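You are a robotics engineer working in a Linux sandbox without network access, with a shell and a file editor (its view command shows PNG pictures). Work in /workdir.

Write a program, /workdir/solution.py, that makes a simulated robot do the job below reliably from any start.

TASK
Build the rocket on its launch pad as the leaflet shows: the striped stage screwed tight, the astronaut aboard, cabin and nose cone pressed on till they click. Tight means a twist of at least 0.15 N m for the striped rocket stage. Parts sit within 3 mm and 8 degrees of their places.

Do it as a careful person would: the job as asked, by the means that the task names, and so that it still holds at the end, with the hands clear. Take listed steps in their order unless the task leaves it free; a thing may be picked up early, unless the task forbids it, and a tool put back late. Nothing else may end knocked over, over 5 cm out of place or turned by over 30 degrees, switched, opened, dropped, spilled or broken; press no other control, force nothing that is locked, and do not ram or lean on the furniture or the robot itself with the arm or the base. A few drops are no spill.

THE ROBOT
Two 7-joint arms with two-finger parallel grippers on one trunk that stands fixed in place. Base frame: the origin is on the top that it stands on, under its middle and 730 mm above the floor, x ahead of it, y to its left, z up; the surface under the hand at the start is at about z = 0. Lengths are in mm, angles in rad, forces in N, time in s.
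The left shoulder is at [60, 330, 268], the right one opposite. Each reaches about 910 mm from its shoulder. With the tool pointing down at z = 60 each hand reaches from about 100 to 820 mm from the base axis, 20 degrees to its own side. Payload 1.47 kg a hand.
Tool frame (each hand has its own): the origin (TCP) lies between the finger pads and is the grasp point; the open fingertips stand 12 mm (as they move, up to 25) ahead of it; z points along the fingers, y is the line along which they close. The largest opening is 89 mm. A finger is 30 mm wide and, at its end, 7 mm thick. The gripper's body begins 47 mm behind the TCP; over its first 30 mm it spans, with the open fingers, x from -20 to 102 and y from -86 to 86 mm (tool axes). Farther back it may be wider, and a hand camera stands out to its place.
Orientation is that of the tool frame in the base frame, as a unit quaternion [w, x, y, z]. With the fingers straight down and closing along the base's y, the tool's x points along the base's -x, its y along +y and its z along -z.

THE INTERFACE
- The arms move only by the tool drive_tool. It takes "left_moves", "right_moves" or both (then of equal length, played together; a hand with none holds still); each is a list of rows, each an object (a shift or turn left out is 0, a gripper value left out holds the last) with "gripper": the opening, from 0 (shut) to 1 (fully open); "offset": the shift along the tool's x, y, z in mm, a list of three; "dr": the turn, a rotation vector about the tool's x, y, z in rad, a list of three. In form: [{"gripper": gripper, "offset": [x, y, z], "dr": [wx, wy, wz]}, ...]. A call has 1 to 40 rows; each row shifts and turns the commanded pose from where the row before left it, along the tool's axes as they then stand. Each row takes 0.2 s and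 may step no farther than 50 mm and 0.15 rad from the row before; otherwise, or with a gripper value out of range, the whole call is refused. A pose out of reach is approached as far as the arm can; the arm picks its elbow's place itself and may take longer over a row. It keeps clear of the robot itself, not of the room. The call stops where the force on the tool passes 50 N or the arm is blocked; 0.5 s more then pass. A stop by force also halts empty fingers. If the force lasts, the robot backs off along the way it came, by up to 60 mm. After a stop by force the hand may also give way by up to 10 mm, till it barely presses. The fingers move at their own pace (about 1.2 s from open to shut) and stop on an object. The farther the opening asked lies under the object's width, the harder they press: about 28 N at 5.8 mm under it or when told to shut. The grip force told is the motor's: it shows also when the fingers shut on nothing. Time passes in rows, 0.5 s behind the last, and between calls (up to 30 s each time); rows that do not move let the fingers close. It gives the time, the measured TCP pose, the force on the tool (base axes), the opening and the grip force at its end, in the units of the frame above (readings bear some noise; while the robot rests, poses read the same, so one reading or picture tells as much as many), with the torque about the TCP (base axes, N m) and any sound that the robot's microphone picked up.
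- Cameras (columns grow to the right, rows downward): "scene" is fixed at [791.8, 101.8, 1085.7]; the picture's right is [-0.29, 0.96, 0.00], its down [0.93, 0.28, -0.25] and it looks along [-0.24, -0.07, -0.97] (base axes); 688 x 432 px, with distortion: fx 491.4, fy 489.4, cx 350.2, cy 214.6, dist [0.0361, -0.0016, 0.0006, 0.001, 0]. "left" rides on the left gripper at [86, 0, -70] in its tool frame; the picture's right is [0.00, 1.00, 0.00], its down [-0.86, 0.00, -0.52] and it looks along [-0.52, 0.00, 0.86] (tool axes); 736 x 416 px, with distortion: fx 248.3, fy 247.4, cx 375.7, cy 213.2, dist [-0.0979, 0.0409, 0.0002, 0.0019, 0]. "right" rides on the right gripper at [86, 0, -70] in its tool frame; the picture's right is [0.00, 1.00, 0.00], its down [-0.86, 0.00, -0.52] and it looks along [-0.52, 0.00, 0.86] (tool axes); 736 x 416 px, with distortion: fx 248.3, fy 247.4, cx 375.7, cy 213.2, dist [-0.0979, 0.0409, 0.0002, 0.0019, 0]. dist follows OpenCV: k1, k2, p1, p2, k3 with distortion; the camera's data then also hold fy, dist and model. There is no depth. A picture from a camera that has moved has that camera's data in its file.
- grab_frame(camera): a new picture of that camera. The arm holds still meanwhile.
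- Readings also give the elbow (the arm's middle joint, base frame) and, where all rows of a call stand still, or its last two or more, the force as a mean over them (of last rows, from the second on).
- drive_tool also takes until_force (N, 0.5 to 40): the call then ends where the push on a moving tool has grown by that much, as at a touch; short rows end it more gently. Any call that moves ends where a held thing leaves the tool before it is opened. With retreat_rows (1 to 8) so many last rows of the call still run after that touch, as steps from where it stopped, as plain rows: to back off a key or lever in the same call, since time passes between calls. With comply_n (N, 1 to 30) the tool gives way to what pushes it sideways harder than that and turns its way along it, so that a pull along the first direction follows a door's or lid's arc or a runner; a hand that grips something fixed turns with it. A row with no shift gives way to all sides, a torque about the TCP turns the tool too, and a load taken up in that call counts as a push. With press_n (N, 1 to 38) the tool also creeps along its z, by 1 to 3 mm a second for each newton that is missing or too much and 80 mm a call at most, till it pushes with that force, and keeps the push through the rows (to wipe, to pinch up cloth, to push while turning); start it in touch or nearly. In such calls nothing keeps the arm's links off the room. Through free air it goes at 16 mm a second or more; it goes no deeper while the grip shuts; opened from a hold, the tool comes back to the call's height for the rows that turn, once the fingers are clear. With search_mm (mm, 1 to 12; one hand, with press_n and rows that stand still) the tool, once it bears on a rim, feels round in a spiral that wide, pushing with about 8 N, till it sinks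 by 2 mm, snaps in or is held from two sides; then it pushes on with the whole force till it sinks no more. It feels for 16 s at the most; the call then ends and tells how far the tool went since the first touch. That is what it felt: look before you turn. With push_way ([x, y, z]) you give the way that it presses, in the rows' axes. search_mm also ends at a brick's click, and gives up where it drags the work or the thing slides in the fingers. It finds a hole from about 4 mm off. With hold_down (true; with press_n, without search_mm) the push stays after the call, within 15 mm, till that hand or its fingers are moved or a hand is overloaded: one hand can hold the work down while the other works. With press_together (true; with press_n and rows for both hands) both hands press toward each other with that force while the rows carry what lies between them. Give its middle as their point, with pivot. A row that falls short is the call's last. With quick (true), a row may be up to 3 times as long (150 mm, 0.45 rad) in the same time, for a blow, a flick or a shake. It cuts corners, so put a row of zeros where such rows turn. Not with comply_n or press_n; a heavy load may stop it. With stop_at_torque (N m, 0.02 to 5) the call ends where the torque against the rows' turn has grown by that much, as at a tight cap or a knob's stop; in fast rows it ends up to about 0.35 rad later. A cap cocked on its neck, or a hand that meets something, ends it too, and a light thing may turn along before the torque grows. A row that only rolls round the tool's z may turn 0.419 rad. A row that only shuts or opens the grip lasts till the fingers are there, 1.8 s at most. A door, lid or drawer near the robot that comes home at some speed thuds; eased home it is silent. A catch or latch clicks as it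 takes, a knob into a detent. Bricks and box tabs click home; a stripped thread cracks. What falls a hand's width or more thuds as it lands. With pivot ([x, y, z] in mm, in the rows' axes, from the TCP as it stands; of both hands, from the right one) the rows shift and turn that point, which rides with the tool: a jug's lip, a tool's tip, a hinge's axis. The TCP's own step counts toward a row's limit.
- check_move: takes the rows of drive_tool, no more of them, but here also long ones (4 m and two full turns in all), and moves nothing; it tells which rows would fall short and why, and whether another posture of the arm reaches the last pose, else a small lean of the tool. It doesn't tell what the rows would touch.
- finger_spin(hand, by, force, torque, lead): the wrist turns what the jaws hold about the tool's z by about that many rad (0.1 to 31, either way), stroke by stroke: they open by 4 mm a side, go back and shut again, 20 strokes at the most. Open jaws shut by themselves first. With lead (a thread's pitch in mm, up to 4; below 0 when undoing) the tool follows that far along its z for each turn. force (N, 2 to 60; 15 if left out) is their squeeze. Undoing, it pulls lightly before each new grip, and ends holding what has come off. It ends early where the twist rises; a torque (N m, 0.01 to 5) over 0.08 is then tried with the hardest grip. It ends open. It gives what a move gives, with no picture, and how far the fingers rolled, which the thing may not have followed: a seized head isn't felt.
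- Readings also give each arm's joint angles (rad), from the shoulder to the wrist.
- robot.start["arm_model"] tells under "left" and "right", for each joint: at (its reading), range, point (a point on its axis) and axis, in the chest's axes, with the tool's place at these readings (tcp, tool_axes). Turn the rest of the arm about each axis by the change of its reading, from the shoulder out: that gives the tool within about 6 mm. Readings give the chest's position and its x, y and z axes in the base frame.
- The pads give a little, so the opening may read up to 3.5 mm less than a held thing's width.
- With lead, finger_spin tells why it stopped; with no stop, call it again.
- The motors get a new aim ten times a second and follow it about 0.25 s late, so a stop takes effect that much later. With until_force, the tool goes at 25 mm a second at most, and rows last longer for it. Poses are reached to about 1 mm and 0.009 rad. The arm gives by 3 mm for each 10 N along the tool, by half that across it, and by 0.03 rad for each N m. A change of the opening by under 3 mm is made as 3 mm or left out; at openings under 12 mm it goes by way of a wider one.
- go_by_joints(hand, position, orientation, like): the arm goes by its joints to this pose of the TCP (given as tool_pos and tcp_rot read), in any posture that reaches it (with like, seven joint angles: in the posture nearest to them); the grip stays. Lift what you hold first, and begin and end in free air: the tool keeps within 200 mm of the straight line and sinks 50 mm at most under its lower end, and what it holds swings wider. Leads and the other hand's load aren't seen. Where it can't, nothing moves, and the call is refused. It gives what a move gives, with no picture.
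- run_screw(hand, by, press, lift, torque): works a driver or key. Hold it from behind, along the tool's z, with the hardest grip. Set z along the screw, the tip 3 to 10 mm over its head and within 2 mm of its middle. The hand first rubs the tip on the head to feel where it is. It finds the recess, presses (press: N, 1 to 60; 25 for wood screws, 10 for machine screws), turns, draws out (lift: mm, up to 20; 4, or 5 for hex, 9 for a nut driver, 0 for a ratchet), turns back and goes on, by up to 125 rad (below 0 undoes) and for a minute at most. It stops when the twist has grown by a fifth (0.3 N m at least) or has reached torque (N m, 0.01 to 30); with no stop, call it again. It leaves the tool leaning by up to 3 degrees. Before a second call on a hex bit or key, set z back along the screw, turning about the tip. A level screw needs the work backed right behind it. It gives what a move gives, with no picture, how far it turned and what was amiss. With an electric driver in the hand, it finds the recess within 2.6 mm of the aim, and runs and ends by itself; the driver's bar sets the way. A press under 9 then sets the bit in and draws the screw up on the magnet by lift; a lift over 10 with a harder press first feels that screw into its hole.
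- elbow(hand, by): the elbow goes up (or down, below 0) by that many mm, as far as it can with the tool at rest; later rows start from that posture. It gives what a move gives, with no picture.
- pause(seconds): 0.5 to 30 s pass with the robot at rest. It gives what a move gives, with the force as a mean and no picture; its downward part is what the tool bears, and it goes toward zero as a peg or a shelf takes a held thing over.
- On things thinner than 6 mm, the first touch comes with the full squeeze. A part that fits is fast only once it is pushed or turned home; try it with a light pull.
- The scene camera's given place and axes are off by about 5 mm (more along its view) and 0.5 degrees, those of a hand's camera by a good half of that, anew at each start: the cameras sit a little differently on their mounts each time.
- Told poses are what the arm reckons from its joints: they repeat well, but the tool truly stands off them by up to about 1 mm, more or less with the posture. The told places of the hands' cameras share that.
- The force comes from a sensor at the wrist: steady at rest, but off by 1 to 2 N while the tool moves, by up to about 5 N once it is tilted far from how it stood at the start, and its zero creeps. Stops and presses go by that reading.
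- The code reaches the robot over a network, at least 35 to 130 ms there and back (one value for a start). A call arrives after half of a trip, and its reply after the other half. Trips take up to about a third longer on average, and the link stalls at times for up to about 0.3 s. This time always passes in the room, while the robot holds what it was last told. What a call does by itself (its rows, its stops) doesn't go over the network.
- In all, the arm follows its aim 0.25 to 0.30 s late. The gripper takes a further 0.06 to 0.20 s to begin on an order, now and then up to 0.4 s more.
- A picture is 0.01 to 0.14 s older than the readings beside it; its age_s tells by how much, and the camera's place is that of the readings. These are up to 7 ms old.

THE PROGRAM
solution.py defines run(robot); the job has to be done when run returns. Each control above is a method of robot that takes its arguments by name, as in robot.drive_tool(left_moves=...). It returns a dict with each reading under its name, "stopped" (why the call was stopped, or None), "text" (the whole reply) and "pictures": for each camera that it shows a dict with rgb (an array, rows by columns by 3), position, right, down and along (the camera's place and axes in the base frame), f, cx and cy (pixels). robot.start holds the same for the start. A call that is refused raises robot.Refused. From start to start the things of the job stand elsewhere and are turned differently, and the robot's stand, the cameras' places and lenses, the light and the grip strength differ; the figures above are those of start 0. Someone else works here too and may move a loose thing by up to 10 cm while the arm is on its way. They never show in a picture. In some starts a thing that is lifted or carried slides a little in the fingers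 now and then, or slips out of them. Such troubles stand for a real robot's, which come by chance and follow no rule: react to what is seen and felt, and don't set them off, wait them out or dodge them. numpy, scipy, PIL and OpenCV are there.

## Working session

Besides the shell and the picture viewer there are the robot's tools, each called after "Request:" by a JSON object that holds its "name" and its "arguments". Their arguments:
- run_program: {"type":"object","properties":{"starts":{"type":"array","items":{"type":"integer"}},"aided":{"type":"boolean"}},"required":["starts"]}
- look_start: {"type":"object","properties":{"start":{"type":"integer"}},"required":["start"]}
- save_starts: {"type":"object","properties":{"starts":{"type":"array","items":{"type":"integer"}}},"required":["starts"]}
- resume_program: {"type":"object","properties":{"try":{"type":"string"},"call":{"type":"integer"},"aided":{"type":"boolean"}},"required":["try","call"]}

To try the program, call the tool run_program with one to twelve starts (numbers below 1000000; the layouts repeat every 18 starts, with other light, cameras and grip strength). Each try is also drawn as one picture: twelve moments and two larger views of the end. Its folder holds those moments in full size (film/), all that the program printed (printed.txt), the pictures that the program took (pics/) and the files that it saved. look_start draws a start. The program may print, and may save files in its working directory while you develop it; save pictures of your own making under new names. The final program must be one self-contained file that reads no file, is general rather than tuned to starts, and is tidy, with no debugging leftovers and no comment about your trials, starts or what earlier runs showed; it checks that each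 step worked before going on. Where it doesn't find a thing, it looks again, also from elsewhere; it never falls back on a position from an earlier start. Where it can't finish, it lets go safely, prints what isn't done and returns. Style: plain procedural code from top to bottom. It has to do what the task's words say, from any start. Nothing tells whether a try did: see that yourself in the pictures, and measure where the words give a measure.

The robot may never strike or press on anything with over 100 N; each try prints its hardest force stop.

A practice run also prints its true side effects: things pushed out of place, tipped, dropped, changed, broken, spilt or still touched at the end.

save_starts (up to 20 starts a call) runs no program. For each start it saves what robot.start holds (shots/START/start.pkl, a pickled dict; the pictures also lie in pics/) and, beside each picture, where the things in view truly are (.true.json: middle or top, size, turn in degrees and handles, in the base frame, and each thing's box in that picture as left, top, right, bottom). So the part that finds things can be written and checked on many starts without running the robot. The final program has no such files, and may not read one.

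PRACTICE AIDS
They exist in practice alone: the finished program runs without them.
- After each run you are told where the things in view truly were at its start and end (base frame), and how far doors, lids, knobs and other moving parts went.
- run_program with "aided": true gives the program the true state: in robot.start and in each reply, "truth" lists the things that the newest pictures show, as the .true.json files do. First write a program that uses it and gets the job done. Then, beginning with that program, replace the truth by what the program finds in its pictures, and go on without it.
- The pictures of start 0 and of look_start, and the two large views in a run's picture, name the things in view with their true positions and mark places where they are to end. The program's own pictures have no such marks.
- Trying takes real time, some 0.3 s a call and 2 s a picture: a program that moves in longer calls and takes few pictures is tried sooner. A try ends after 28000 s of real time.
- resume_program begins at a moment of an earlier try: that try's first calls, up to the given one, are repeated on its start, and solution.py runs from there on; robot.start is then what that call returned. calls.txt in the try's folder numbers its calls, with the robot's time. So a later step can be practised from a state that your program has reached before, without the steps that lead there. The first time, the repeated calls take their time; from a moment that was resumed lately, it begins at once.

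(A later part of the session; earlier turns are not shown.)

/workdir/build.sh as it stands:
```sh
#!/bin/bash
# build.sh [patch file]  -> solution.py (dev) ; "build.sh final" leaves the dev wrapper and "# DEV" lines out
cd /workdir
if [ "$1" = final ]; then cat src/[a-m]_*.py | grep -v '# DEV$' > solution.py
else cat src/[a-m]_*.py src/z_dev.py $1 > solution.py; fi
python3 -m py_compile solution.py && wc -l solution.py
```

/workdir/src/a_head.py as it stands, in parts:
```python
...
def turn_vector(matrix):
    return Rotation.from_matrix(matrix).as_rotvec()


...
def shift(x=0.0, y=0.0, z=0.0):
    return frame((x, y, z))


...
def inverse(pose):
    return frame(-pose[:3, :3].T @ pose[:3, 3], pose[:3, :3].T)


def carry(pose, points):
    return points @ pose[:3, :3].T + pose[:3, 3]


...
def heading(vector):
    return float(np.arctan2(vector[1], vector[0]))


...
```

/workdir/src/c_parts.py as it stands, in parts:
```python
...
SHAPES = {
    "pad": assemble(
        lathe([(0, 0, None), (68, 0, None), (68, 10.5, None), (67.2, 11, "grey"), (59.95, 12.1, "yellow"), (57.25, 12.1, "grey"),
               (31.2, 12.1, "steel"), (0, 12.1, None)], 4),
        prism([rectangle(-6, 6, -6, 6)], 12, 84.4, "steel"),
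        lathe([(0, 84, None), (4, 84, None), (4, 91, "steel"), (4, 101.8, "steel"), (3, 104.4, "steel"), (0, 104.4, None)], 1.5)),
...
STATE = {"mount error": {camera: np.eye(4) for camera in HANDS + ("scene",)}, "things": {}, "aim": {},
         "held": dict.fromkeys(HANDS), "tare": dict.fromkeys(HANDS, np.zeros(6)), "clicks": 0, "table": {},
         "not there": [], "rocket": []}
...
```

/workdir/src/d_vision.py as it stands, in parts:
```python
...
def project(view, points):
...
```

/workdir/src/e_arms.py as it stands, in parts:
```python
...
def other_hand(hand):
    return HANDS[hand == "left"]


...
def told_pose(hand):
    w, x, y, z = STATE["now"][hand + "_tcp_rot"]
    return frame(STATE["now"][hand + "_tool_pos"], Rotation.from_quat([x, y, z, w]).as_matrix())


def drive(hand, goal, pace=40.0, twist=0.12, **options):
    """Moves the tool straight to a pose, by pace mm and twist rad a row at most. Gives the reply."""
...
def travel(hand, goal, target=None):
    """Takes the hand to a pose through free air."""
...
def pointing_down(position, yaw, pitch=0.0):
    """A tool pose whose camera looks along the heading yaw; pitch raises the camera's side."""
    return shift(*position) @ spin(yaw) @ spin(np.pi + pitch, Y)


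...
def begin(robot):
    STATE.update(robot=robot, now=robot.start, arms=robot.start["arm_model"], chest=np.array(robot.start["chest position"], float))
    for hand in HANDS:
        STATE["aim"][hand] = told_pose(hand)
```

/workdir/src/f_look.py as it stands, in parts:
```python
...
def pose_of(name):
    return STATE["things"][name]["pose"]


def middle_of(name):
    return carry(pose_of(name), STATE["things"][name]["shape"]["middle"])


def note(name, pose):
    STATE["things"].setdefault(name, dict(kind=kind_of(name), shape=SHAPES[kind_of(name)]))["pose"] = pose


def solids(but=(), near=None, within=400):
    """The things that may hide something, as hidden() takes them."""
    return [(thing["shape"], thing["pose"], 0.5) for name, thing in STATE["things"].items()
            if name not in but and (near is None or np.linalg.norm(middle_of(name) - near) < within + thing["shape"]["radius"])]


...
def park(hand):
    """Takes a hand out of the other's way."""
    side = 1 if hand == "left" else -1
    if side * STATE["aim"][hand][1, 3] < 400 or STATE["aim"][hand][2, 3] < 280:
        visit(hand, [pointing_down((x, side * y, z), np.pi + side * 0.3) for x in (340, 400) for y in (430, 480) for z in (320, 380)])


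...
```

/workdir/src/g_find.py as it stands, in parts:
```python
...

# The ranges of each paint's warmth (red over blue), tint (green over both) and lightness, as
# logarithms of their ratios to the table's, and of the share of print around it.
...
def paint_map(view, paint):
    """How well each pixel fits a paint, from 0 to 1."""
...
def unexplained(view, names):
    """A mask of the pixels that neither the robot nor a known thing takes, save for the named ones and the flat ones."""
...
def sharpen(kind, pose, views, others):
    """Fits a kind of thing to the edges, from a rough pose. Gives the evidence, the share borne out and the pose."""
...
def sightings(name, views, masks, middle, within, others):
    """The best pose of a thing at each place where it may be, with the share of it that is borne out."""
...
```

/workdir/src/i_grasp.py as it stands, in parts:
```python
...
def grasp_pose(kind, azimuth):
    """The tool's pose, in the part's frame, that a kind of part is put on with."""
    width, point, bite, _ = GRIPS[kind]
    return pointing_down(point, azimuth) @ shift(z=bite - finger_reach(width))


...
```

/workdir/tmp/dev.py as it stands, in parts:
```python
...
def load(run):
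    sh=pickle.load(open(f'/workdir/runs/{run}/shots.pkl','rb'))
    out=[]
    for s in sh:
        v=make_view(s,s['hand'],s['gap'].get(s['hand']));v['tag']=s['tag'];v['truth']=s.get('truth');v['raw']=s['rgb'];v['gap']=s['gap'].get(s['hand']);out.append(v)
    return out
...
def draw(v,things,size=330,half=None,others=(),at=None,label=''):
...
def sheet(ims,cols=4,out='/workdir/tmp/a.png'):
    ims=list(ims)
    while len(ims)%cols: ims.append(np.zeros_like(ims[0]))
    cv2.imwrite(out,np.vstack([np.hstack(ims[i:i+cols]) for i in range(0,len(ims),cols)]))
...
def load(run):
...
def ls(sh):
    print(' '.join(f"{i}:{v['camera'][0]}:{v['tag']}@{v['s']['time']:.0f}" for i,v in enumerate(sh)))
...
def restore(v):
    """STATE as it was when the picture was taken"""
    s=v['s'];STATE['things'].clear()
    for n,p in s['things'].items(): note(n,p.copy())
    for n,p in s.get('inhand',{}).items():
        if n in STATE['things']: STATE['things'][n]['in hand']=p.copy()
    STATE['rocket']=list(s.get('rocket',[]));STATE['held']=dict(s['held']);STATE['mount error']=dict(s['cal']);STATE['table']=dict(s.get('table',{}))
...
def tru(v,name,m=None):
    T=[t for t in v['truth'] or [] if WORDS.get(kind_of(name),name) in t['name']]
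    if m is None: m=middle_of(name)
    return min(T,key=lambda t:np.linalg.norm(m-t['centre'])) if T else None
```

```bash
cd /workdir; cat > tmp/lag.py <<'EOF'

def run(robot):
    begin(robot)
    note("stand", np.eye(4))
    rng = np.random.default_rng(0)
    for hand, y in (("left", 60), ("right", -60)):
        park(other_hand(hand))
        for trial in range(3):
            goal = pointing_down((450 + 40 * trial, y, 150), np.pi + trial - 1)
            travel(hand, shift(z=20) @ goal)
            def rep(tag, g):
                t = told_pose(hand)
                print(hand, tag, 'err', (t - g)[:3, 3], 'lag', (t - STATE['aim'][hand])[:3, 3], 'rot', turn_vector(t[:3, :3] @ g[:3, :3].T) * 1000, STATE['now']['time_s'])
            rep('arrive', shift(z=20) @ goal)
            for z in (14, 9, 5, 3):
                lag = (told_pose(hand) - STATE['aim'][hand])[:3, 3] * [1, 1, 0]
                drive(hand, shift(*-lag) @ shift(z=z) @ goal, 6); rep(f'leg {z}', shift(z=z) @ goal)
            drive(hand, shift(z=-4) @ STATE['aim'][hand], 2.2, until_force=4); rep('down', shift(z=-1) @ goal)
            for k in range(3):
                g = shift(*rng.normal(0, .6, 2)) @ goal
                drive(hand, shift(z=4) @ g, 6); rep('  up', shift(z=4) @ g)
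                for _ in range(2):
                    lag = (told_pose(hand) - STATE['aim'][hand])[:3, 3] * [1, 1, 0]
                    drive(hand, shift(*-lag) @ shift(z=3 - _) @ g, 6); rep('  fix', shift(z=3 - _) @ g)
                drive(hand, shift(z=-3) @ STATE['aim'][hand], 2.2, until_force=4); rep('  down', shift(z=-1) @ g)
    print(STATE['now']['text'])
EOF
bash build.sh tmp/lag.py
```

```text
1805 solution.py
```

Request:
{"name": "run_program", "arguments": {"starts": [0], "aided": true}}

```text
start 0: the program ran to its end; ended at 112 s after 110 calls; force stops 0; side effects: none; picture: runs/019_start0/film.png
truly, at the start (base frame, mm): launch pad middle [457.0, 16.0, 52.0], turned 115.0 degrees; rocket nozzle middle [441.0, -149.0, 12.0], turned -55.0 degrees; slotted tail section middle [431.0, -313.0, 34.0], turned -164.0 degrees; locking ring middle [534.0, -254.0, 17.0], turned 102.0 degrees; rocket fin middle [587.0, 275.0, 43.0], turned 85.0 degrees; rocket fin middle [537.0, 279.0, 43.0], turned 85.0 degrees; rocket fin middle [488.0, 283.0, 43.0], turned 85.0 degrees; rocket fin middle [438.0, 287.0, 43.0], turned 85.0 degrees; astronaut figure middle [451.0, 170.0, 23.0], turned -25.0 degrees; striped rocket stage middle [647.0, -34.0, 29.0], turned 164.0 degrees; rocket cabin middle [592.0, 122.0, 20.0], turned 91.0 degrees; nose cone middle [398.0, 404.0, 31.0], turned -147.0 degrees; toy rocket leaflet middle [174.0, 6.0, 133.0], turned 89.0 degrees; hull board middle [491.0, -296.0, 6.0], turned 88.0 degrees; fin board middle [527.0, 341.0, 17.0], turned 85.0 degrees
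truly, at the end (base frame, mm): launch pad middle [457.0, 16.0, 52.0], turned 115.0 degrees; rocket nozzle middle [441.0, -149.0, 12.0], turned -55.0 degrees; slotted tail section middle [431.0, -313.0, 34.0], turned -164.0 degrees; locking ring middle [534.0, -254.0, 17.0], turned 102.0 degrees; rocket fin middle [587.0, 275.0, 43.0], turned 85.0 degrees; rocket fin middle [537.0, 279.0, 43.0], turned 85.0 degrees; rocket fin middle [488.0, 283.0, 43.0], turned 85.0 degrees; rocket fin middle [438.0, 287.0, 43.0], turned 85.0 degrees; astronaut figure middle [451.0, 170.0, 23.0], turned -25.0 degrees; striped rocket stage middle [647.0, -34.0, 29.0], turned 164.0 degrees; rocket cabin middle [592.0, 122.0, 20.0], turned 91.0 degrees; nose cone middle [398.0, 404.0, 31.0], turned -147.0 degrees; hull board middle [491.0, -296.0, 6.0], turned 88.0 degrees; toy rocket leaflet middle [174.0, 6.0, 133.0], turned 89.0 degrees; fin board middle [527.0, 341.0, 17.0], turned 85.0 degrees; green test lead middle [381.0, 590.0, 3.0]
47 -0.03 -0.2 ] lag [ 0.42 -0.2  -0.2 ] rot [0. 2. 2.] 93.7
right   down err [ 0.27  0.07 -0.1 ] lag [ 0.22 -0.1  -0.1 ] rot [-2.  2.  2.] 94.7
right arrive err [ 0.6 -0.1  0.5] lag [ 0.6 -0.1  0.5] rot [-0.96  1.75 -1.15] 96.7
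right leg 14 err [-1.1  0.5  0.2] lag [-0.5  0.4  0.2] rot [-2.71  0.8  -2.9 ] 97.8
right leg 9 err [ 0.6 -0.3 -0.2] lag [ 0.1  0.1 -0.2] rot [-2.71  0.8  -2.9 ] 98.6
right leg 5 err [-0.1 -0.4 -0.3] lag [ 0.  -0.3 -0.3] rot [-2.71  0.8  -2.9 ] 99.5
right leg 3 err [-0.4  0.6 -0.3] lag [-0.4  0.3 -0.3] rot [-2.71  0.8  -1.15] 100.3
right down err [-0.2  0.2  0.2] lag [-0.2 -0.1  0.2] rot [-0.96  1.76 -2.9 ] 101.3
right   up err [0.31 0.43 0.3 ] lag [0.31 0.43 0.3 ] rot [-0.96  1.76 -2.9 ] 102.2
right   fix err [-0.49 -0.77  0.1 ] lag [-0.19 -0.35  0.1 ] rot [-0.96  1.76 -2.9 ] 103.0
right   fix err [0.31 0.43 0.  ] lag [0.12 0.08 0.  ] rot [-0.96  1.76 -2.9 ] 103.9
right   down err [ 0.31  0.33 -0.1 ] lag [ 0.12 -0.02 -0.1 ] rot [-0.96  1.76 -2.9 ] 104.9
right   up err [0.6  0.08 0.3 ] lag [0.6  0.08 0.3 ] rot [-0.96  1.76 -2.9 ] 105.7
right   fix err [-0.3  -0.12  0.3 ] lag [ 0.29 -0.05  0.3 ] rot [-0.96  1.76 -2.9 ] 106.6
right   fix err [-0.5  -0.12  0.  ] lag [-0.21 -0.17  0.  ] rot [-0.96  1.76 -2.9 ] 107.4
right   down err [-0.3  -0.12 -0.2 ] lag [-0.01 -0.17 -0.2 ] rot [-0.96  1.76 -2.9 ] 108.5
right   up err [-0.23  0.19  0.1 ] lag [-0.23  0.19  0.1 ] rot [ 0.  -0.  -2.9] 109.3
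right   fix err [ 0.37  0.29 -0.1 ] lag [ 0.14  0.47 -0.1 ] rot [-0.96  1.76 -2.9 ] 110.2
right   fix err [-0.53  0.19 -0.2 ] lag [-0.39  0.66 -0.2 ] rot [-0.96  1.76 -2.9 ] 111.0
right   down err [-0.23 -0.01 -0.2 ] lag [-0.09  0.46 -0.2 ] rot [-0.96  1.76 -2.9 ] 112.0
time_s: 112.0
left_tool_pos: [400.1, 430.0, 380.0]
left_tcp_rot: [0.002, 0.989, 0.15, -0.001]
left_wrist_force: [0.4, 0.3, -0.3]
left_wrist_torque: [-0.05, 0.06, -0.01]
left_finger_gap: 88.8
left_gripper_force: 0.1
left_joint angles: [-0.272, -0.398, -0.012, 1.995, -0.002, 1.548, 0.017]
left_elbow: [-3.0, 312.8, 557.9]
right_tool_pos: [529.9, -59.8, 148.8]
right_tcp_rot: [0.0, 0.878, 0.478, -0.001]
right_wrist_force: [0.3, -0.4, 0.0]
right_wrist_torque: [0.05, 0.04, 0.0]
right_finger_gap: 88.8
right_gripper_force: 0.1
right_joint angles: [0.496, 0.319, 0.03, 1.866, -0.012, 0.958, -0.466]
right_elbow: [183.9, -261.1, 530.0]
right joints allow a turn about the tool's z of: [3.665, -3.142]
chest position: [-0.0, -0.0, 268.0]
chest axes: [[1.0, 0.0, 0.0], [0.0, 1.0, 0.0], [0.0, 0.0, 1.0]]
```

```bash
cd /workdir; cut -c1-120 runs/019_start0/printed.txt | head -75
```

```text
left arrive err [ 0.7  0.4 -0.1] lag [ 0.7  0.4 -0.1] rot [ 1.76 -0.96  2.9 ] 6.5
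left leg 14 err [-0.9 -0.3  0.2] lag [-0.2  0.1  0.2] rot [-0.   -0.    1.15] 7.5
left leg 9 err [ 0.4  0.  -0.4] lag [ 0.2  0.1 -0.4] rot [-0.   -0.    1.15] 8.4
left leg 5 err [-0.3 -0.7 -0.2] lag [-0.1 -0.6 -0.2] rot [-0.   -0.    1.15] 9.2
left leg 3 err [0.5 0.6 0.1] lag [0.4 0.  0.1] rot [ 0.8  -2.71  1.15] 10.1
left down err [0.4 0.5 0.2] lag [ 0.3 -0.1  0.2] rot [ 0.8  -2.71  1.15] 11.1
left   up err [-0.08 -0.22  0.3 ] lag [-0.08 -0.22  0.3 ] rot [ 0.8  -2.71  1.15] 11.9
left   fix err [0.12 0.08 0.3 ] lag [ 0.05 -0.14  0.3 ] rot [ 0.8  -2.71  1.15] 12.8
left   fix err [ 0.12 -0.02  0.2 ] lag [ 0.17 -0.16  0.2 ] rot [ 0.8  -2.71  1.15] 13.6
left   down err [ 0.32 -0.12  0.2 ] lag [ 0.37 -0.26  0.2 ] rot [ 0.8  -2.71  1.15] 14.7
left   up err [-0.18 -0.16 -0.6 ] lag [-0.18 -0.16 -0.6 ] rot [-0.   -0.    1.15] 15.5
left   fix err [-0.08 -0.16 -0.3 ] lag [-0.27 -0.33 -0.3 ] rot [ 0.8  -2.71  1.15] 16.3
left   fix err [ 0.82  0.14 -0.5 ] lag [ 0.55 -0.19 -0.5 ] rot [ 0.8  -2.71  1.15] 17.2
left   down err [0.22 0.14 0.4 ] lag [-0.05 -0.19  0.4 ] rot [ 0.8  -2.71  1.15] 18.2
left   up err [ 0.02 -0.22 -0.5 ] lag [ 0.02 -0.22 -0.5 ] rot [-0.   -0.    1.15] 19.1
left   fix err [ 0.22 -0.02 -0.4 ] lag [ 0.24 -0.23 -0.4 ] rot [ 0.8  -2.71  1.15] 19.9
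left   fix err [ 0.22  0.08 -0.4 ] lag [ 0.46 -0.15 -0.4 ] rot [ 0.8  -2.71  1.15] 20.8
left   down err [ 0.12 -0.02  0.6 ] lag [ 0.36 -0.25  0.6 ] rot [ 0.8  -2.71  1.15] 21.8
left arrive err [ 0.4  0.2 -0.2] lag [ 0.4  0.2 -0.2] rot [0. 2. 2.] 23.7
left leg 14 err [-0.4  0.  -0.4] lag [ 0.   0.2 -0.4] rot [ 2.  2. -2.] 24.8
left leg 9 err [-0.1 -0.3 -0.6] lag [-0.1 -0.1 -0.6] rot [ 0.  2. -2.] 25.6
left leg 5 err [-0.2 -0.1  0.2] lag [-0.3 -0.2  0.2] rot [ 2.  2. -2.] 26.5
left leg 3 err [ 0.6 -0.1 -0.1] lag [ 0.3 -0.3 -0.1] rot [ 2.  2. -2.] 27.3
left down err [ 0.6 -0.1  0.3] lag [ 0.3 -0.3  0.3] rot [ 0.  2. -2.] 28.4
left   up err [ 0.22  0.23 -0.2 ] lag [ 0.22  0.23 -0.2 ] rot [ 0.  2. -2.] 29.2
left   fix err [0.32 0.13 0.6 ] lag [0.54 0.36 0.6 ] rot [ 0.  2. -2.] 30.1
left   fix err [-0.88 -0.37  0.2 ] lag [-0.35 -0.    0.2 ] rot [ 0.  2. -2.] 30.9
left   down err [-0.38 -0.47  0.1 ] lag [ 0.15 -0.1   0.1 ] rot [ 0.  2. -2.] 31.9
left   up err [-0.38 -0.04  0.1 ] lag [-0.38 -0.04  0.1 ] rot [ 0.  2. -2.] 32.8
left   fix err [ 0.72  0.06 -0.1 ] lag [ 0.34  0.02 -0.1 ] rot [ 0.  2. -2.] 33.6
left   fix err [-0.48 -0.34  0.  ] lag [-0.13 -0.32  0.  ] rot [ 0.  2. -2.] 34.5
left   down err [-0.48 -0.44 -0.4 ] lag [-0.13 -0.42 -0.4 ] rot [ 0.  2. -2.] 35.6
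left   up err [ 0.47  0.58 -0.1 ] lag [ 0.47  0.58 -0.1 ] rot [ 0.  2. -2.] 36.4
left   fix err [-0.23 -1.12 -0.4 ] lag [ 0.25 -0.55 -0.4 ] rot [ 2.  2. -2.] 37.3
left   fix err [ 0.17  0.38 -0.6 ] lag [ 0.42 -0.17 -0.6 ] rot [ 0.  2. -2.] 38.1
left   down err [-0.03  0.28 -0.2 ] lag [ 0.22 -0.27 -0.2 ] rot [ 2.  2. -2.] 39.2
left arrive err [-0.2 -0.1  0.1] lag [-0.2 -0.1  0.1] rot [-0.96  1.76  1.57] 41.1
left leg 14 err [-0.2  0.2 -0.3] lag [-0.4  0.1 -0.3] rot [-0.96  1.75 -1.15] 42.1
left leg 9 err [0.1 0.1 0.5] lag [-0.3  0.2  0.5] rot [ 0.   -0.   -1.15] 43.0
left leg 5 err [0.3 0.  0.1] lag [-0.   0.2  0.1] rot [ 0.   -0.   -1.15] 43.8
left leg 3 err [ 0.4 -0.1 -0.1] lag [ 0.4  0.1 -0.1] rot [ 0.   -0.   -1.15] 44.7
left down err [-0.6 -0.3 -0.3] lag [-0.6 -0.1 -0.3] rot [ 1.75  0.96 -1.15] 45.7
left   up err [-0.1  -0.47  0.2 ] lag [-0.1  -0.47  0.2 ] rot [ 0.   -0.   -1.15] 46.6
left   fix err [ 0.5   1.03 -0.3 ] lag [ 0.39  0.56 -0.3 ] rot [-2.71  0.8  -1.15] 47.4
left   fix err [-0.6  -0.47 -0.5 ] lag [-0.21  0.09 -0.5 ] rot [ 0.   -0.   -1.15] 48.2
left   down err [-0.5  -0.57 -0.3 ] lag [-0.11 -0.01 -0.3 ] rot [ 1.75  0.96 -1.15] 49.3
left   up err [-0.15  0.04  0.  ] lag [-0.15  0.04  0.  ] rot [ 0.   -0.   -1.15] 50.1
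left   fix err [-0.05  0.14 -0.5 ] lag [-0.2   0.18 -0.5 ] rot [ 0.   -0.   -1.15] 51.0
left   fix err [-0.15  0.44 -0.4 ] lag [-0.36  0.62 -0.4 ] rot [ 0.   -0.   -1.15] 51.8
left   down err [ 0.05  0.34 -0.5 ] lag [-0.16  0.52 -0.5 ] rot [ 1.75  0.96 -1.15] 52.9
left   up err [ 0.73  0.29 -0.1 ] lag [ 0.73  0.29 -0.1 ] rot [ 0.   -0.   -1.15] 53.7
left   fix err [-0.77  0.09 -0.4 ] lag [-0.05  0.38 -0.4 ] rot [ 0.   -0.   -1.15] 54.5
left   fix err [ 0.53 -0.51 -1.  ] lag [ 0.48 -0.13 -1.  ] rot [-0.96  1.75 -1.15] 55.4
left   down err [ 0.33 -0.31 -0.3 ] lag [ 0.28  0.07 -0.3 ] rot [ 0.   -0.   -1.15] 56.4
right arrive err [-0.1  0.  -0.2] lag [-0.1  0.  -0.2] rot [-2.55  3.67  1.15] 62.0
right leg 14 err [-0.2  0.2 -0.4] lag [-0.3  0.2 -0.4] rot [-2.55  3.67  1.15] 63.0
right leg 9 err [ 0.3 -0.8 -0.3] lag [ 0.  -0.6 -0.3] rot [-2.55  3.67  1.15] 63.9
right leg 5 err [-0.4  0.7 -0.3] lag [-0.4  0.1 -0.3] rot [-0.8   2.71  1.15] 64.7
right leg 3 err [ 0.9 -0.5 -0.3] lag [ 0.5 -0.4 -0.3] rot [-0.8   2.71  1.15] 65.5
right down err [ 0.2 -0.6 -0.1] lag [-0.2 -0.5 -0.1] rot [-2.55  3.67  1.15] 66.6
right   up err [0.05 0.17 0.5 ] lag [0.05 0.17 0.5 ] rot [-0.8   2.71  1.15] 67.4
right   fix err [0.05 0.07 0.4 ] lag [0.11 0.25 0.4 ] rot [-0.8   2.71  1.15] 68.3
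right   fix err [-0.35 -0.23  0.3 ] lag [-0.24  0.02  0.3 ] rot [-2.55  3.67  1.15] 69.1
right   down err [-0.25 -0.23  0.1 ] lag [-0.14  0.02  0.1 ] rot [-2.55  3.67  1.15] 70.2
right   up err [ 0.28 -0.12 -0.4 ] lag [ 0.28 -0.12 -0.4 ] rot [-0.8   2.71  1.15] 71.0
right   fix err [-0.02  0.78 -0.5 ] lag [ 0.25  0.66 -0.5 ] rot [-2.55  3.67  1.15] 71.8
right   fix err [-0.82 -0.52 -0.4 ] lag [-0.57  0.14 -0.4 ] rot [-0.8   2.71  1.15] 72.7
right   down err [-0.42 -0.52 -0.5 ] lag [-0.17  0.14 -0.5 ] rot [-2.55  3.67  1.15] 73.7
right   up err [0.3  0.49 0.  ] lag [0.3  0.49 0.  ] rot [-1.75  0.96  1.15] 74.5
right   fix err [ 0.4  -0.51  0.1 ] lag [ 0.7  -0.02  0.1 ] rot [-1.75  0.96  1.15] 75.4
right   fix err [-1.2   0.19 -0.1 ] lag [-0.5   0.17 -0.1 ] rot [-1.75  0.96  1.15] 76.2
right   down err [-0.9   0.09 -0.4 ] lag [-0.2   0.07 -0.4 ] rot [-1.75  0.96  1.15] 77.3
right arrive err [-0.3  0.  -0.2] lag [-0.3  0.  -0.2] rot [0. 2. 4.] 79.3
right leg 14 err [ 0.5 -0.1 -0.2] lag [ 0.2 -0.1 -0.2] rot [-2.  2.  2.] 80.4
right leg 9 err [-0.2 -0.2  0.6] lag [ 0.  -0.3  0.6] rot [ 0. -0.  2.] 81.2
```

```bash
cd /workdir
cat tmp/t18.py; cat > tmp/t23.py <<'EOF'
exec(open('/workdir/tmp/dev.py').read())
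ims=[]
for run in ('018_start19','018_start21'):
    sh=load(run); cal=pickle.load(open(f'/workdir/tmp/cal_{run}.pkl','rb'))
    for i,v in enumerate(sh):
        if v['tag'].startswith('look_in_hand:fin') and len(ims)<(4 if run.endswith('19') else 8):
            restore(v); STATE['mount error']=cal
            n=v['s']['held'][v['camera']]
            pose=v['tool']@inverse(grasp_pose('fin',0))
            alt=v['tool']@inverse(grasp_pose('fin',np.pi))
            p=v['tool']@STATE['things'][n]['in hand']
            if np.linalg.norm(alt-p)<np.linalg.norm(pose-p): pose=alt
            print(i,n,pose is alt)
            ims.append(draw(v,[(SHAPES['fin'],pose)],size=440,half=75,label=f'{run} {i}'))
sheet(ims,4)
EOF
python3 tmp/t23.py
```

```text
exec(open('/workdir/tmp/dev.py').read())
sh=load(sys.argv[1]);ims=[]
for i,v in enumerate(sh):
    if v['tag'].startswith('look_in_hand'):
        restore(v);n=v['s']['held'][v['camera']];t=STATE['things'][n];t['pose']=v['tool']@t['in hand'];T=tru(v,n)
        d=inverse(v['tool'])@v['s']['aim'][v['camera']]
        print(i,n,v['camera'],'truth-expected (tool axes)',v['tool'][:3,:3].T@(T['centre']-middle_of(n)),'tilt',T['tilt'],round(np.degrees(np.arccos(t['pose'][2,2])),1),'told-cam',d[:3,3],turn_vector(d[:3,:3])*1000)
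        if n in FINS and len(ims)<8: ims.append(draw(v,[(t['shape'],t['pose'])],half=95,label=f'{i} {n}'))
sheet(ims)
34 fin 1 False
35 fin 1 False
40 fin 2 False
41 fin 2 False
38 fin 1 False
39 fin 1 False
44 fin 2 False
45 fin 2 False
```

View /workdir/tmp/a.png

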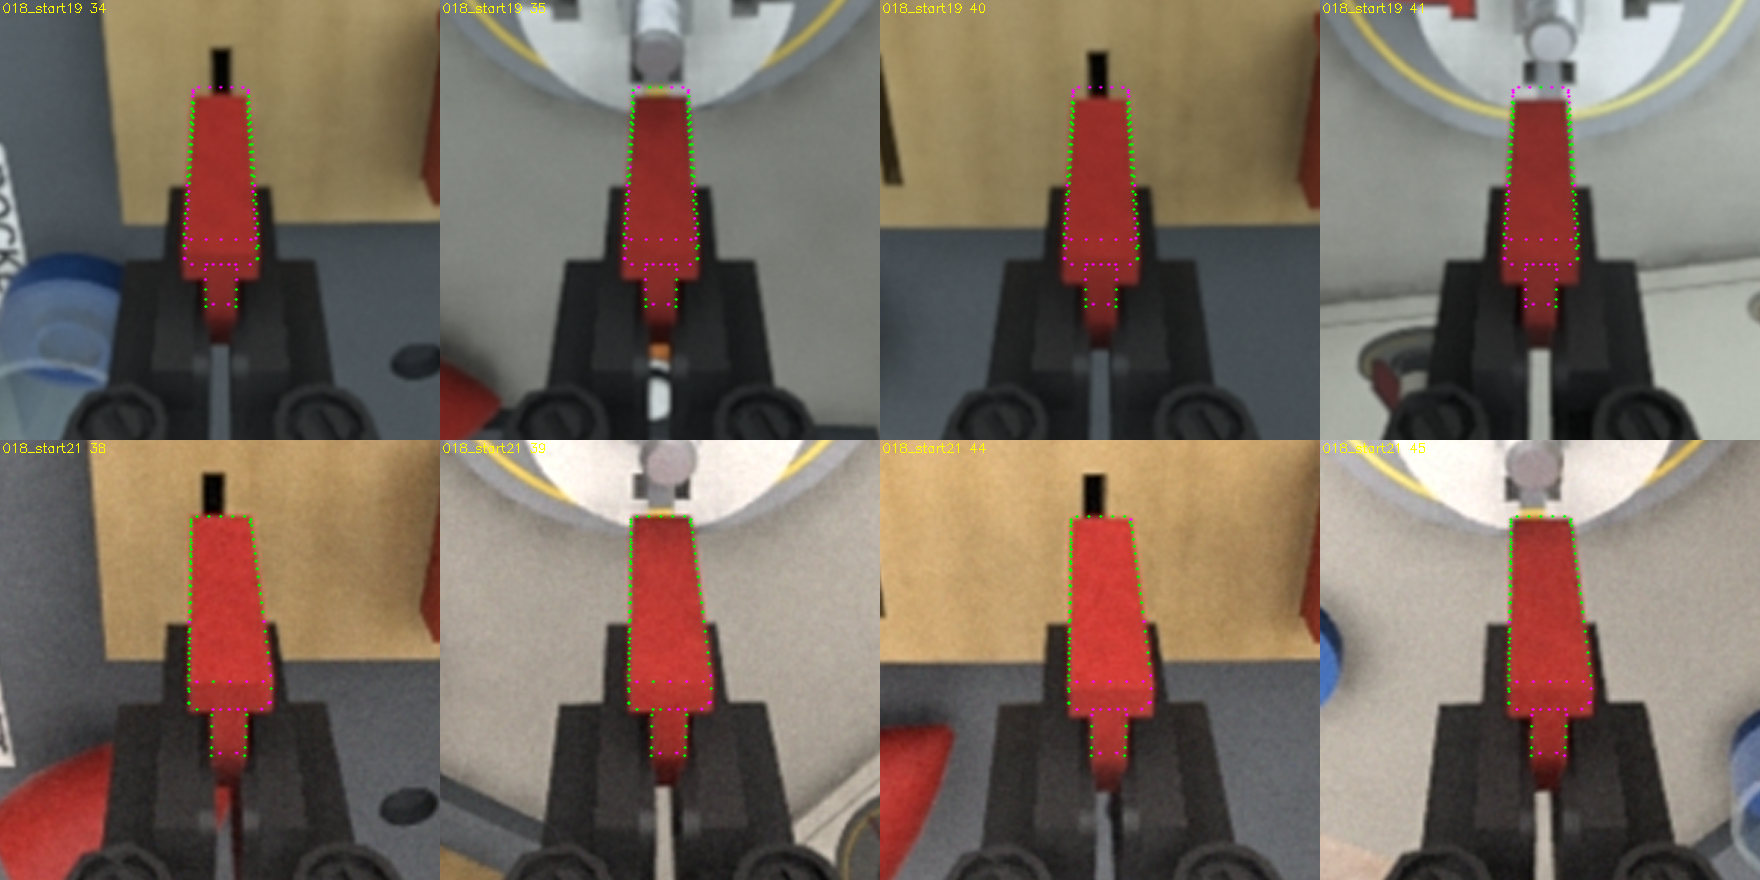

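```bash
cd /workdir; cat > tmp/t24.py <<'EOF'
exec(open('/workdir/tmp/dev.py').read())
ims=[]
for run in ('018_start19','018_start21'):
    sh=load(run)
    for i,v in enumerate(sh):
        if v['tag'] in ('put_on:stage','put_on:tail','look_in_hand:stage','pick_up:stage'):
            restore(v)
            n=v['tag'].split(':')[1]
            if v['tag'].startswith('look'): note(n,v['tool']@STATE['things'][n]['in hand'])
            pm=paint_map(v,'white')
            c=project(v,middle_of(n)).astype(int)
            x0=np.clip(c[0]-150,0,736-300);y0=np.clip(c[1]-150,0,416-300)
            a=v['raw'][y0:y0+300,x0:x0+300,::-1].copy();b=np.dstack([pm[y0:y0+300,x0:x0+300]*255]*3).astype(np.uint8)
            l=np.clip(128+200*v['colours']['lightness'][y0:y0+300,x0:x0+300],0,255).astype(np.uint8)
            cv2.putText(a,f'{i} {v["tag"]}',(2,12),0,.42,(0,255,255),1)
            ims.append(cv2.resize(np.hstack([a,np.dstack([l]*3),b]),None,fx=.66,fy=.66))
sheet(ims,3)
EOF
python3 tmp/t24.py
```

```text
(no output)
```

View /workdir/tmp/a.png

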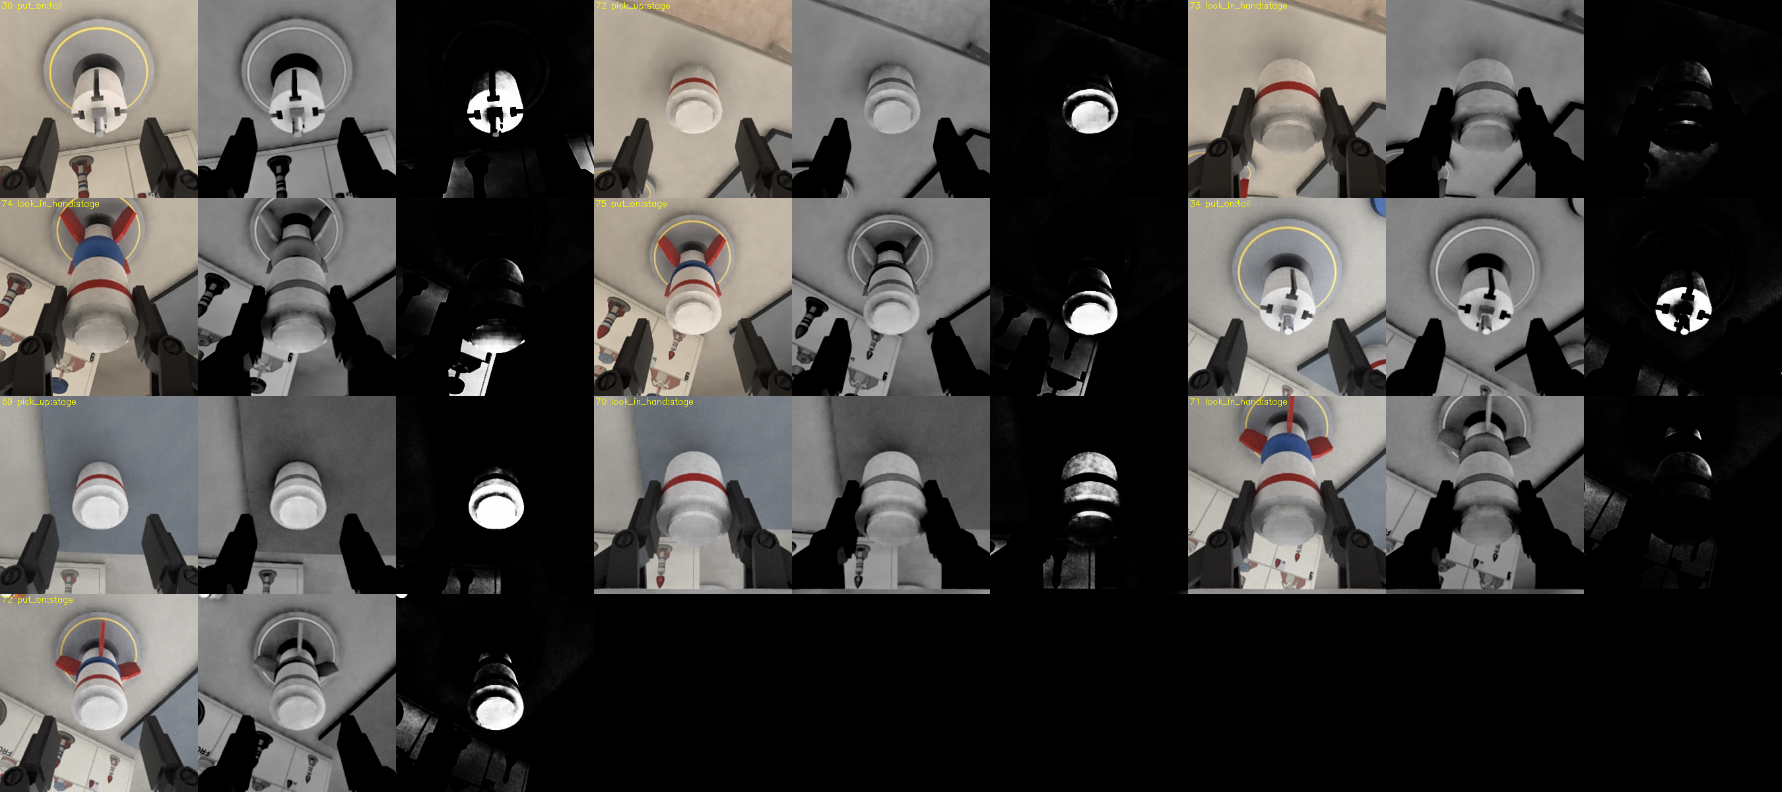

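```bash
cd /workdir; cat > tmp/t25.py <<'EOF'
exec(open('/workdir/tmp/dev.py').read())
sh=load('018_start19'); ls(sh)
idx=[i for i,v in enumerate(sh) if v['tag']=='locate:fin 4']
for i in idx[::2]:
    views=sh[i:i+2]; restore(views[0]); n='fin 4'
    T=tru(views[0],n); print('expected',middle_of(n),T['centre'],T['yaw'],np.degrees(heading(pose_of(n)[:3,0])))
    masks, others = [unexplained(view, [n]) for view in views], solids([n])
    for e,s,p in sightings(n,views,masks,middle_of(n),130,others): print('  ',round(e,1),round(s,2),carry(p,SHAPES['fin']['middle']),np.degrees(heading(p[:3,0])))
    for d in ((0,0),(0,4),(0,-4),(5,0),(-5,0)):
        e,s,p=sharpen('fin',pose_of(n)@shift(*d),views,others);print('  ',d,round(e,1),round(s,2),carry(p,SHAPES['fin']['middle']),np.degrees(heading(p[:3,0])))
restore(sh[idx[0]])
sheet([draw(v,[(SHAPES['fin'],pose_of('fin 4'))],size=440,half=75) for v in sh[idx[0]:idx[0]+2]],2)
EOF
python3 tmp/t25.py
```

```text
0:l:overview:@9 1:l:overview:@12 2:l:overview:@15 3:r:overview:@19 4:r:overview:@22 5:r:overview:@26 6:s:overview:@27 7:l:survey:@32 8:r:survey:@36 9:l:study_pad:@50 10:l:study_pad:@51 11:l:study_pad:@53 12:l:study_pad:@55 13:l:study_pad:@56 14:r:study_pad:@61 15:r:study_pad:@62 16:r:study_pad:@64 17:r:study_pad:@66 18:r:study_pad:@68 19:r:locate:nozzle@76 20:r:locate:nozzle@80 21:r:pick_up:nozzle@86 22:r:look_in_hand:nozzle@92 23:r:look_in_hand:nozzle@97 24:r:put_on:nozzle@108 25:r:locate:tail@115 26:r:locate:tail@118 27:r:pick_up:tail@124 28:r:look_in_hand:tail@130 29:r:look_in_hand:tail@134 30:r:put_on:tail@146 31:l:locate:fin 1@153 32:l:locate:fin 1@156 33:l:pick_up:fin 1@161 34:l:look_in_hand:fin 1@166 35:l:look_in_hand:fin 1@172 36:l:put_on:fin 1@186 37:l:locate:fin 2@192 38:l:locate:fin 2@194 39:l:pick_up:fin 2@199 40:l:look_in_hand:fin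 2@205 41:l:look_in_hand:fin 2@211 42:l:locate:fin 2@322 43:l:locate:fin 2@325 44:l:pick_up:fin 2@330 45:l:look_in_hand:fin 2@337 46:l:look_in_hand:fin 2@341 47:l:put_on:fin 2@358 48:l:locate:fin 3@364 49:l:locate:fin 3@367 50:l:pick_up:fin 3@372 51:l:look_in_hand:fin 3@378 52:l:look_in_hand:fin 3@382 53:l:put_on:fin 3@412 54:l:locate:fin 4@420 55:l:locate:fin 4@422 56:l:locate:fin 4@430 57:l:locate:fin 4@433 58:r:locate:fin 4@442 59:r:locate:fin 4@446 60:r:pick_up:fin 4@453 61:r:look_in_hand:fin 4@459 62:r:look_in_hand:fin 4@466 63:r:put_on:fin 4@489 64:r:locate:ring@495 65:r:locate:ring@498 66:r:pick_up:ring@503 67:r:look_in_hand:ring@510 68:r:look_in_hand:ring@515 69:r:put_on:ring@523 70:r:locate:stage@528 71:r:locate:stage@532 72:r:pick_up:stage@537 73:r:look_in_hand:stage@543 74:r:look_in_hand:stage@547 75:r:put_on:stage@554 76:r:come_over:stage@559 77:r:screw_tight:stage@564 78:r:screw_tight:stage@593 79:r:screw_tight:stage@619 80:r:screw_tight:stage@648 81:r:screw_tight:stage@676 82:r:screw_tight:stage@2081 83:r:come_over:stage@2090 84:r:find_rocket:stage@2093 85:r:find_rocket:stage@2096 86:r:find_rocket:stage@2098 87:r:find_rocket:stage@2101 88:l:come_over:stage@2111 89:r:find_rocket:stage@2118 90:r:find_rocket:stage@2122 91:r:find_rocket:stage@2124 92:r:find_rocket:stage@2127 93:r:come_over:stage@2134 94:r:find_rocket:stage@2137 95:r:find_rocket:stage@2140 96:r:find_rocket:stage@2143 97:r:find_rocket:stage@2145 98:r:come_over:stage@2152 99:r:find_rocket:stage@2155 100:r:find_rocket:stage@2158 101:r:find_rocket:stage@2161 102:r:find_rocket:stage@2163
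expected [382.65 185.15  42.82] [380.0, 188.0, 43.0] 83.0 83.66779977500663
   41.0 0.3 [369.22 183.29  32.47] 118.87566447968663
   37.0 0.28 [380.52 187.24  46.14] 83.93907387698405
   (0, 0) 37.0 0.28 [380.52 187.24  46.14] 83.93907387698451
   (0, 4) 45.2 0.31 [380.4  187.56  45.68] 83.15746990095508
   (0, -4) 13.0 0.21 [382.57 184.84  49.68] 84.06744988213593
   (5, 0) 77.7 0.43 [380.33 188.27  43.8 ] 82.13980897400997
   (-5, 0) 27.5 0.24 [381.31 184.91  48.75] 84.3643486433625
expected [368.9  183.01  32.54] [380.0, 188.0, 43.0] 83.0 119.47990154523825
   20.1 0.24 [377.52 186.79  33.56] 86.68742903066286
   34.7 0.27 [369.51 182.5   33.12] 117.34478395469559
   (0, 0) 34.7 0.27 [369.51 182.5   33.12] 117.34478395469569
   (0, 4) 34.3 0.27 [369.57 182.54  33.17] 117.38431939557432
   (0, -4) 36.3 0.3 [368.94 182.17  29.92] 116.80483379484257
   (5, 0) 24.0 0.24 [368.08 184.58  31.12] 118.11752337407641
   (-5, 0) 28.0 0.24 [370.53 179.26  32.18] 118.44665175460683
expected [369.71 182.57  33.46] [380.0, 188.0, 43.0] 83.0 117.02690645982172
   111.6 0.54 [380.56 188.38  43.34] 82.97437762818012
   2.3 0.1 [366.46 182.53  33.15] 119.74361517994573
   (0, 0) 2.3 0.1 [366.46 182.53  33.15] 119.74361517994573
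   (0, 4) 10.9 0.09 [364.86 181.31  33.33] 116.71853458631736
   (0, -4) 21.3 0.18 [373.9  185.53  33.67] 115.79621179879176
   (5, 0) 4.8 0.06 [364.1  185.49  32.24] 113.33137253932077
   (-5, 0) 18.1 0.14 [371.68 180.56  40.39] 119.18335730575836
```

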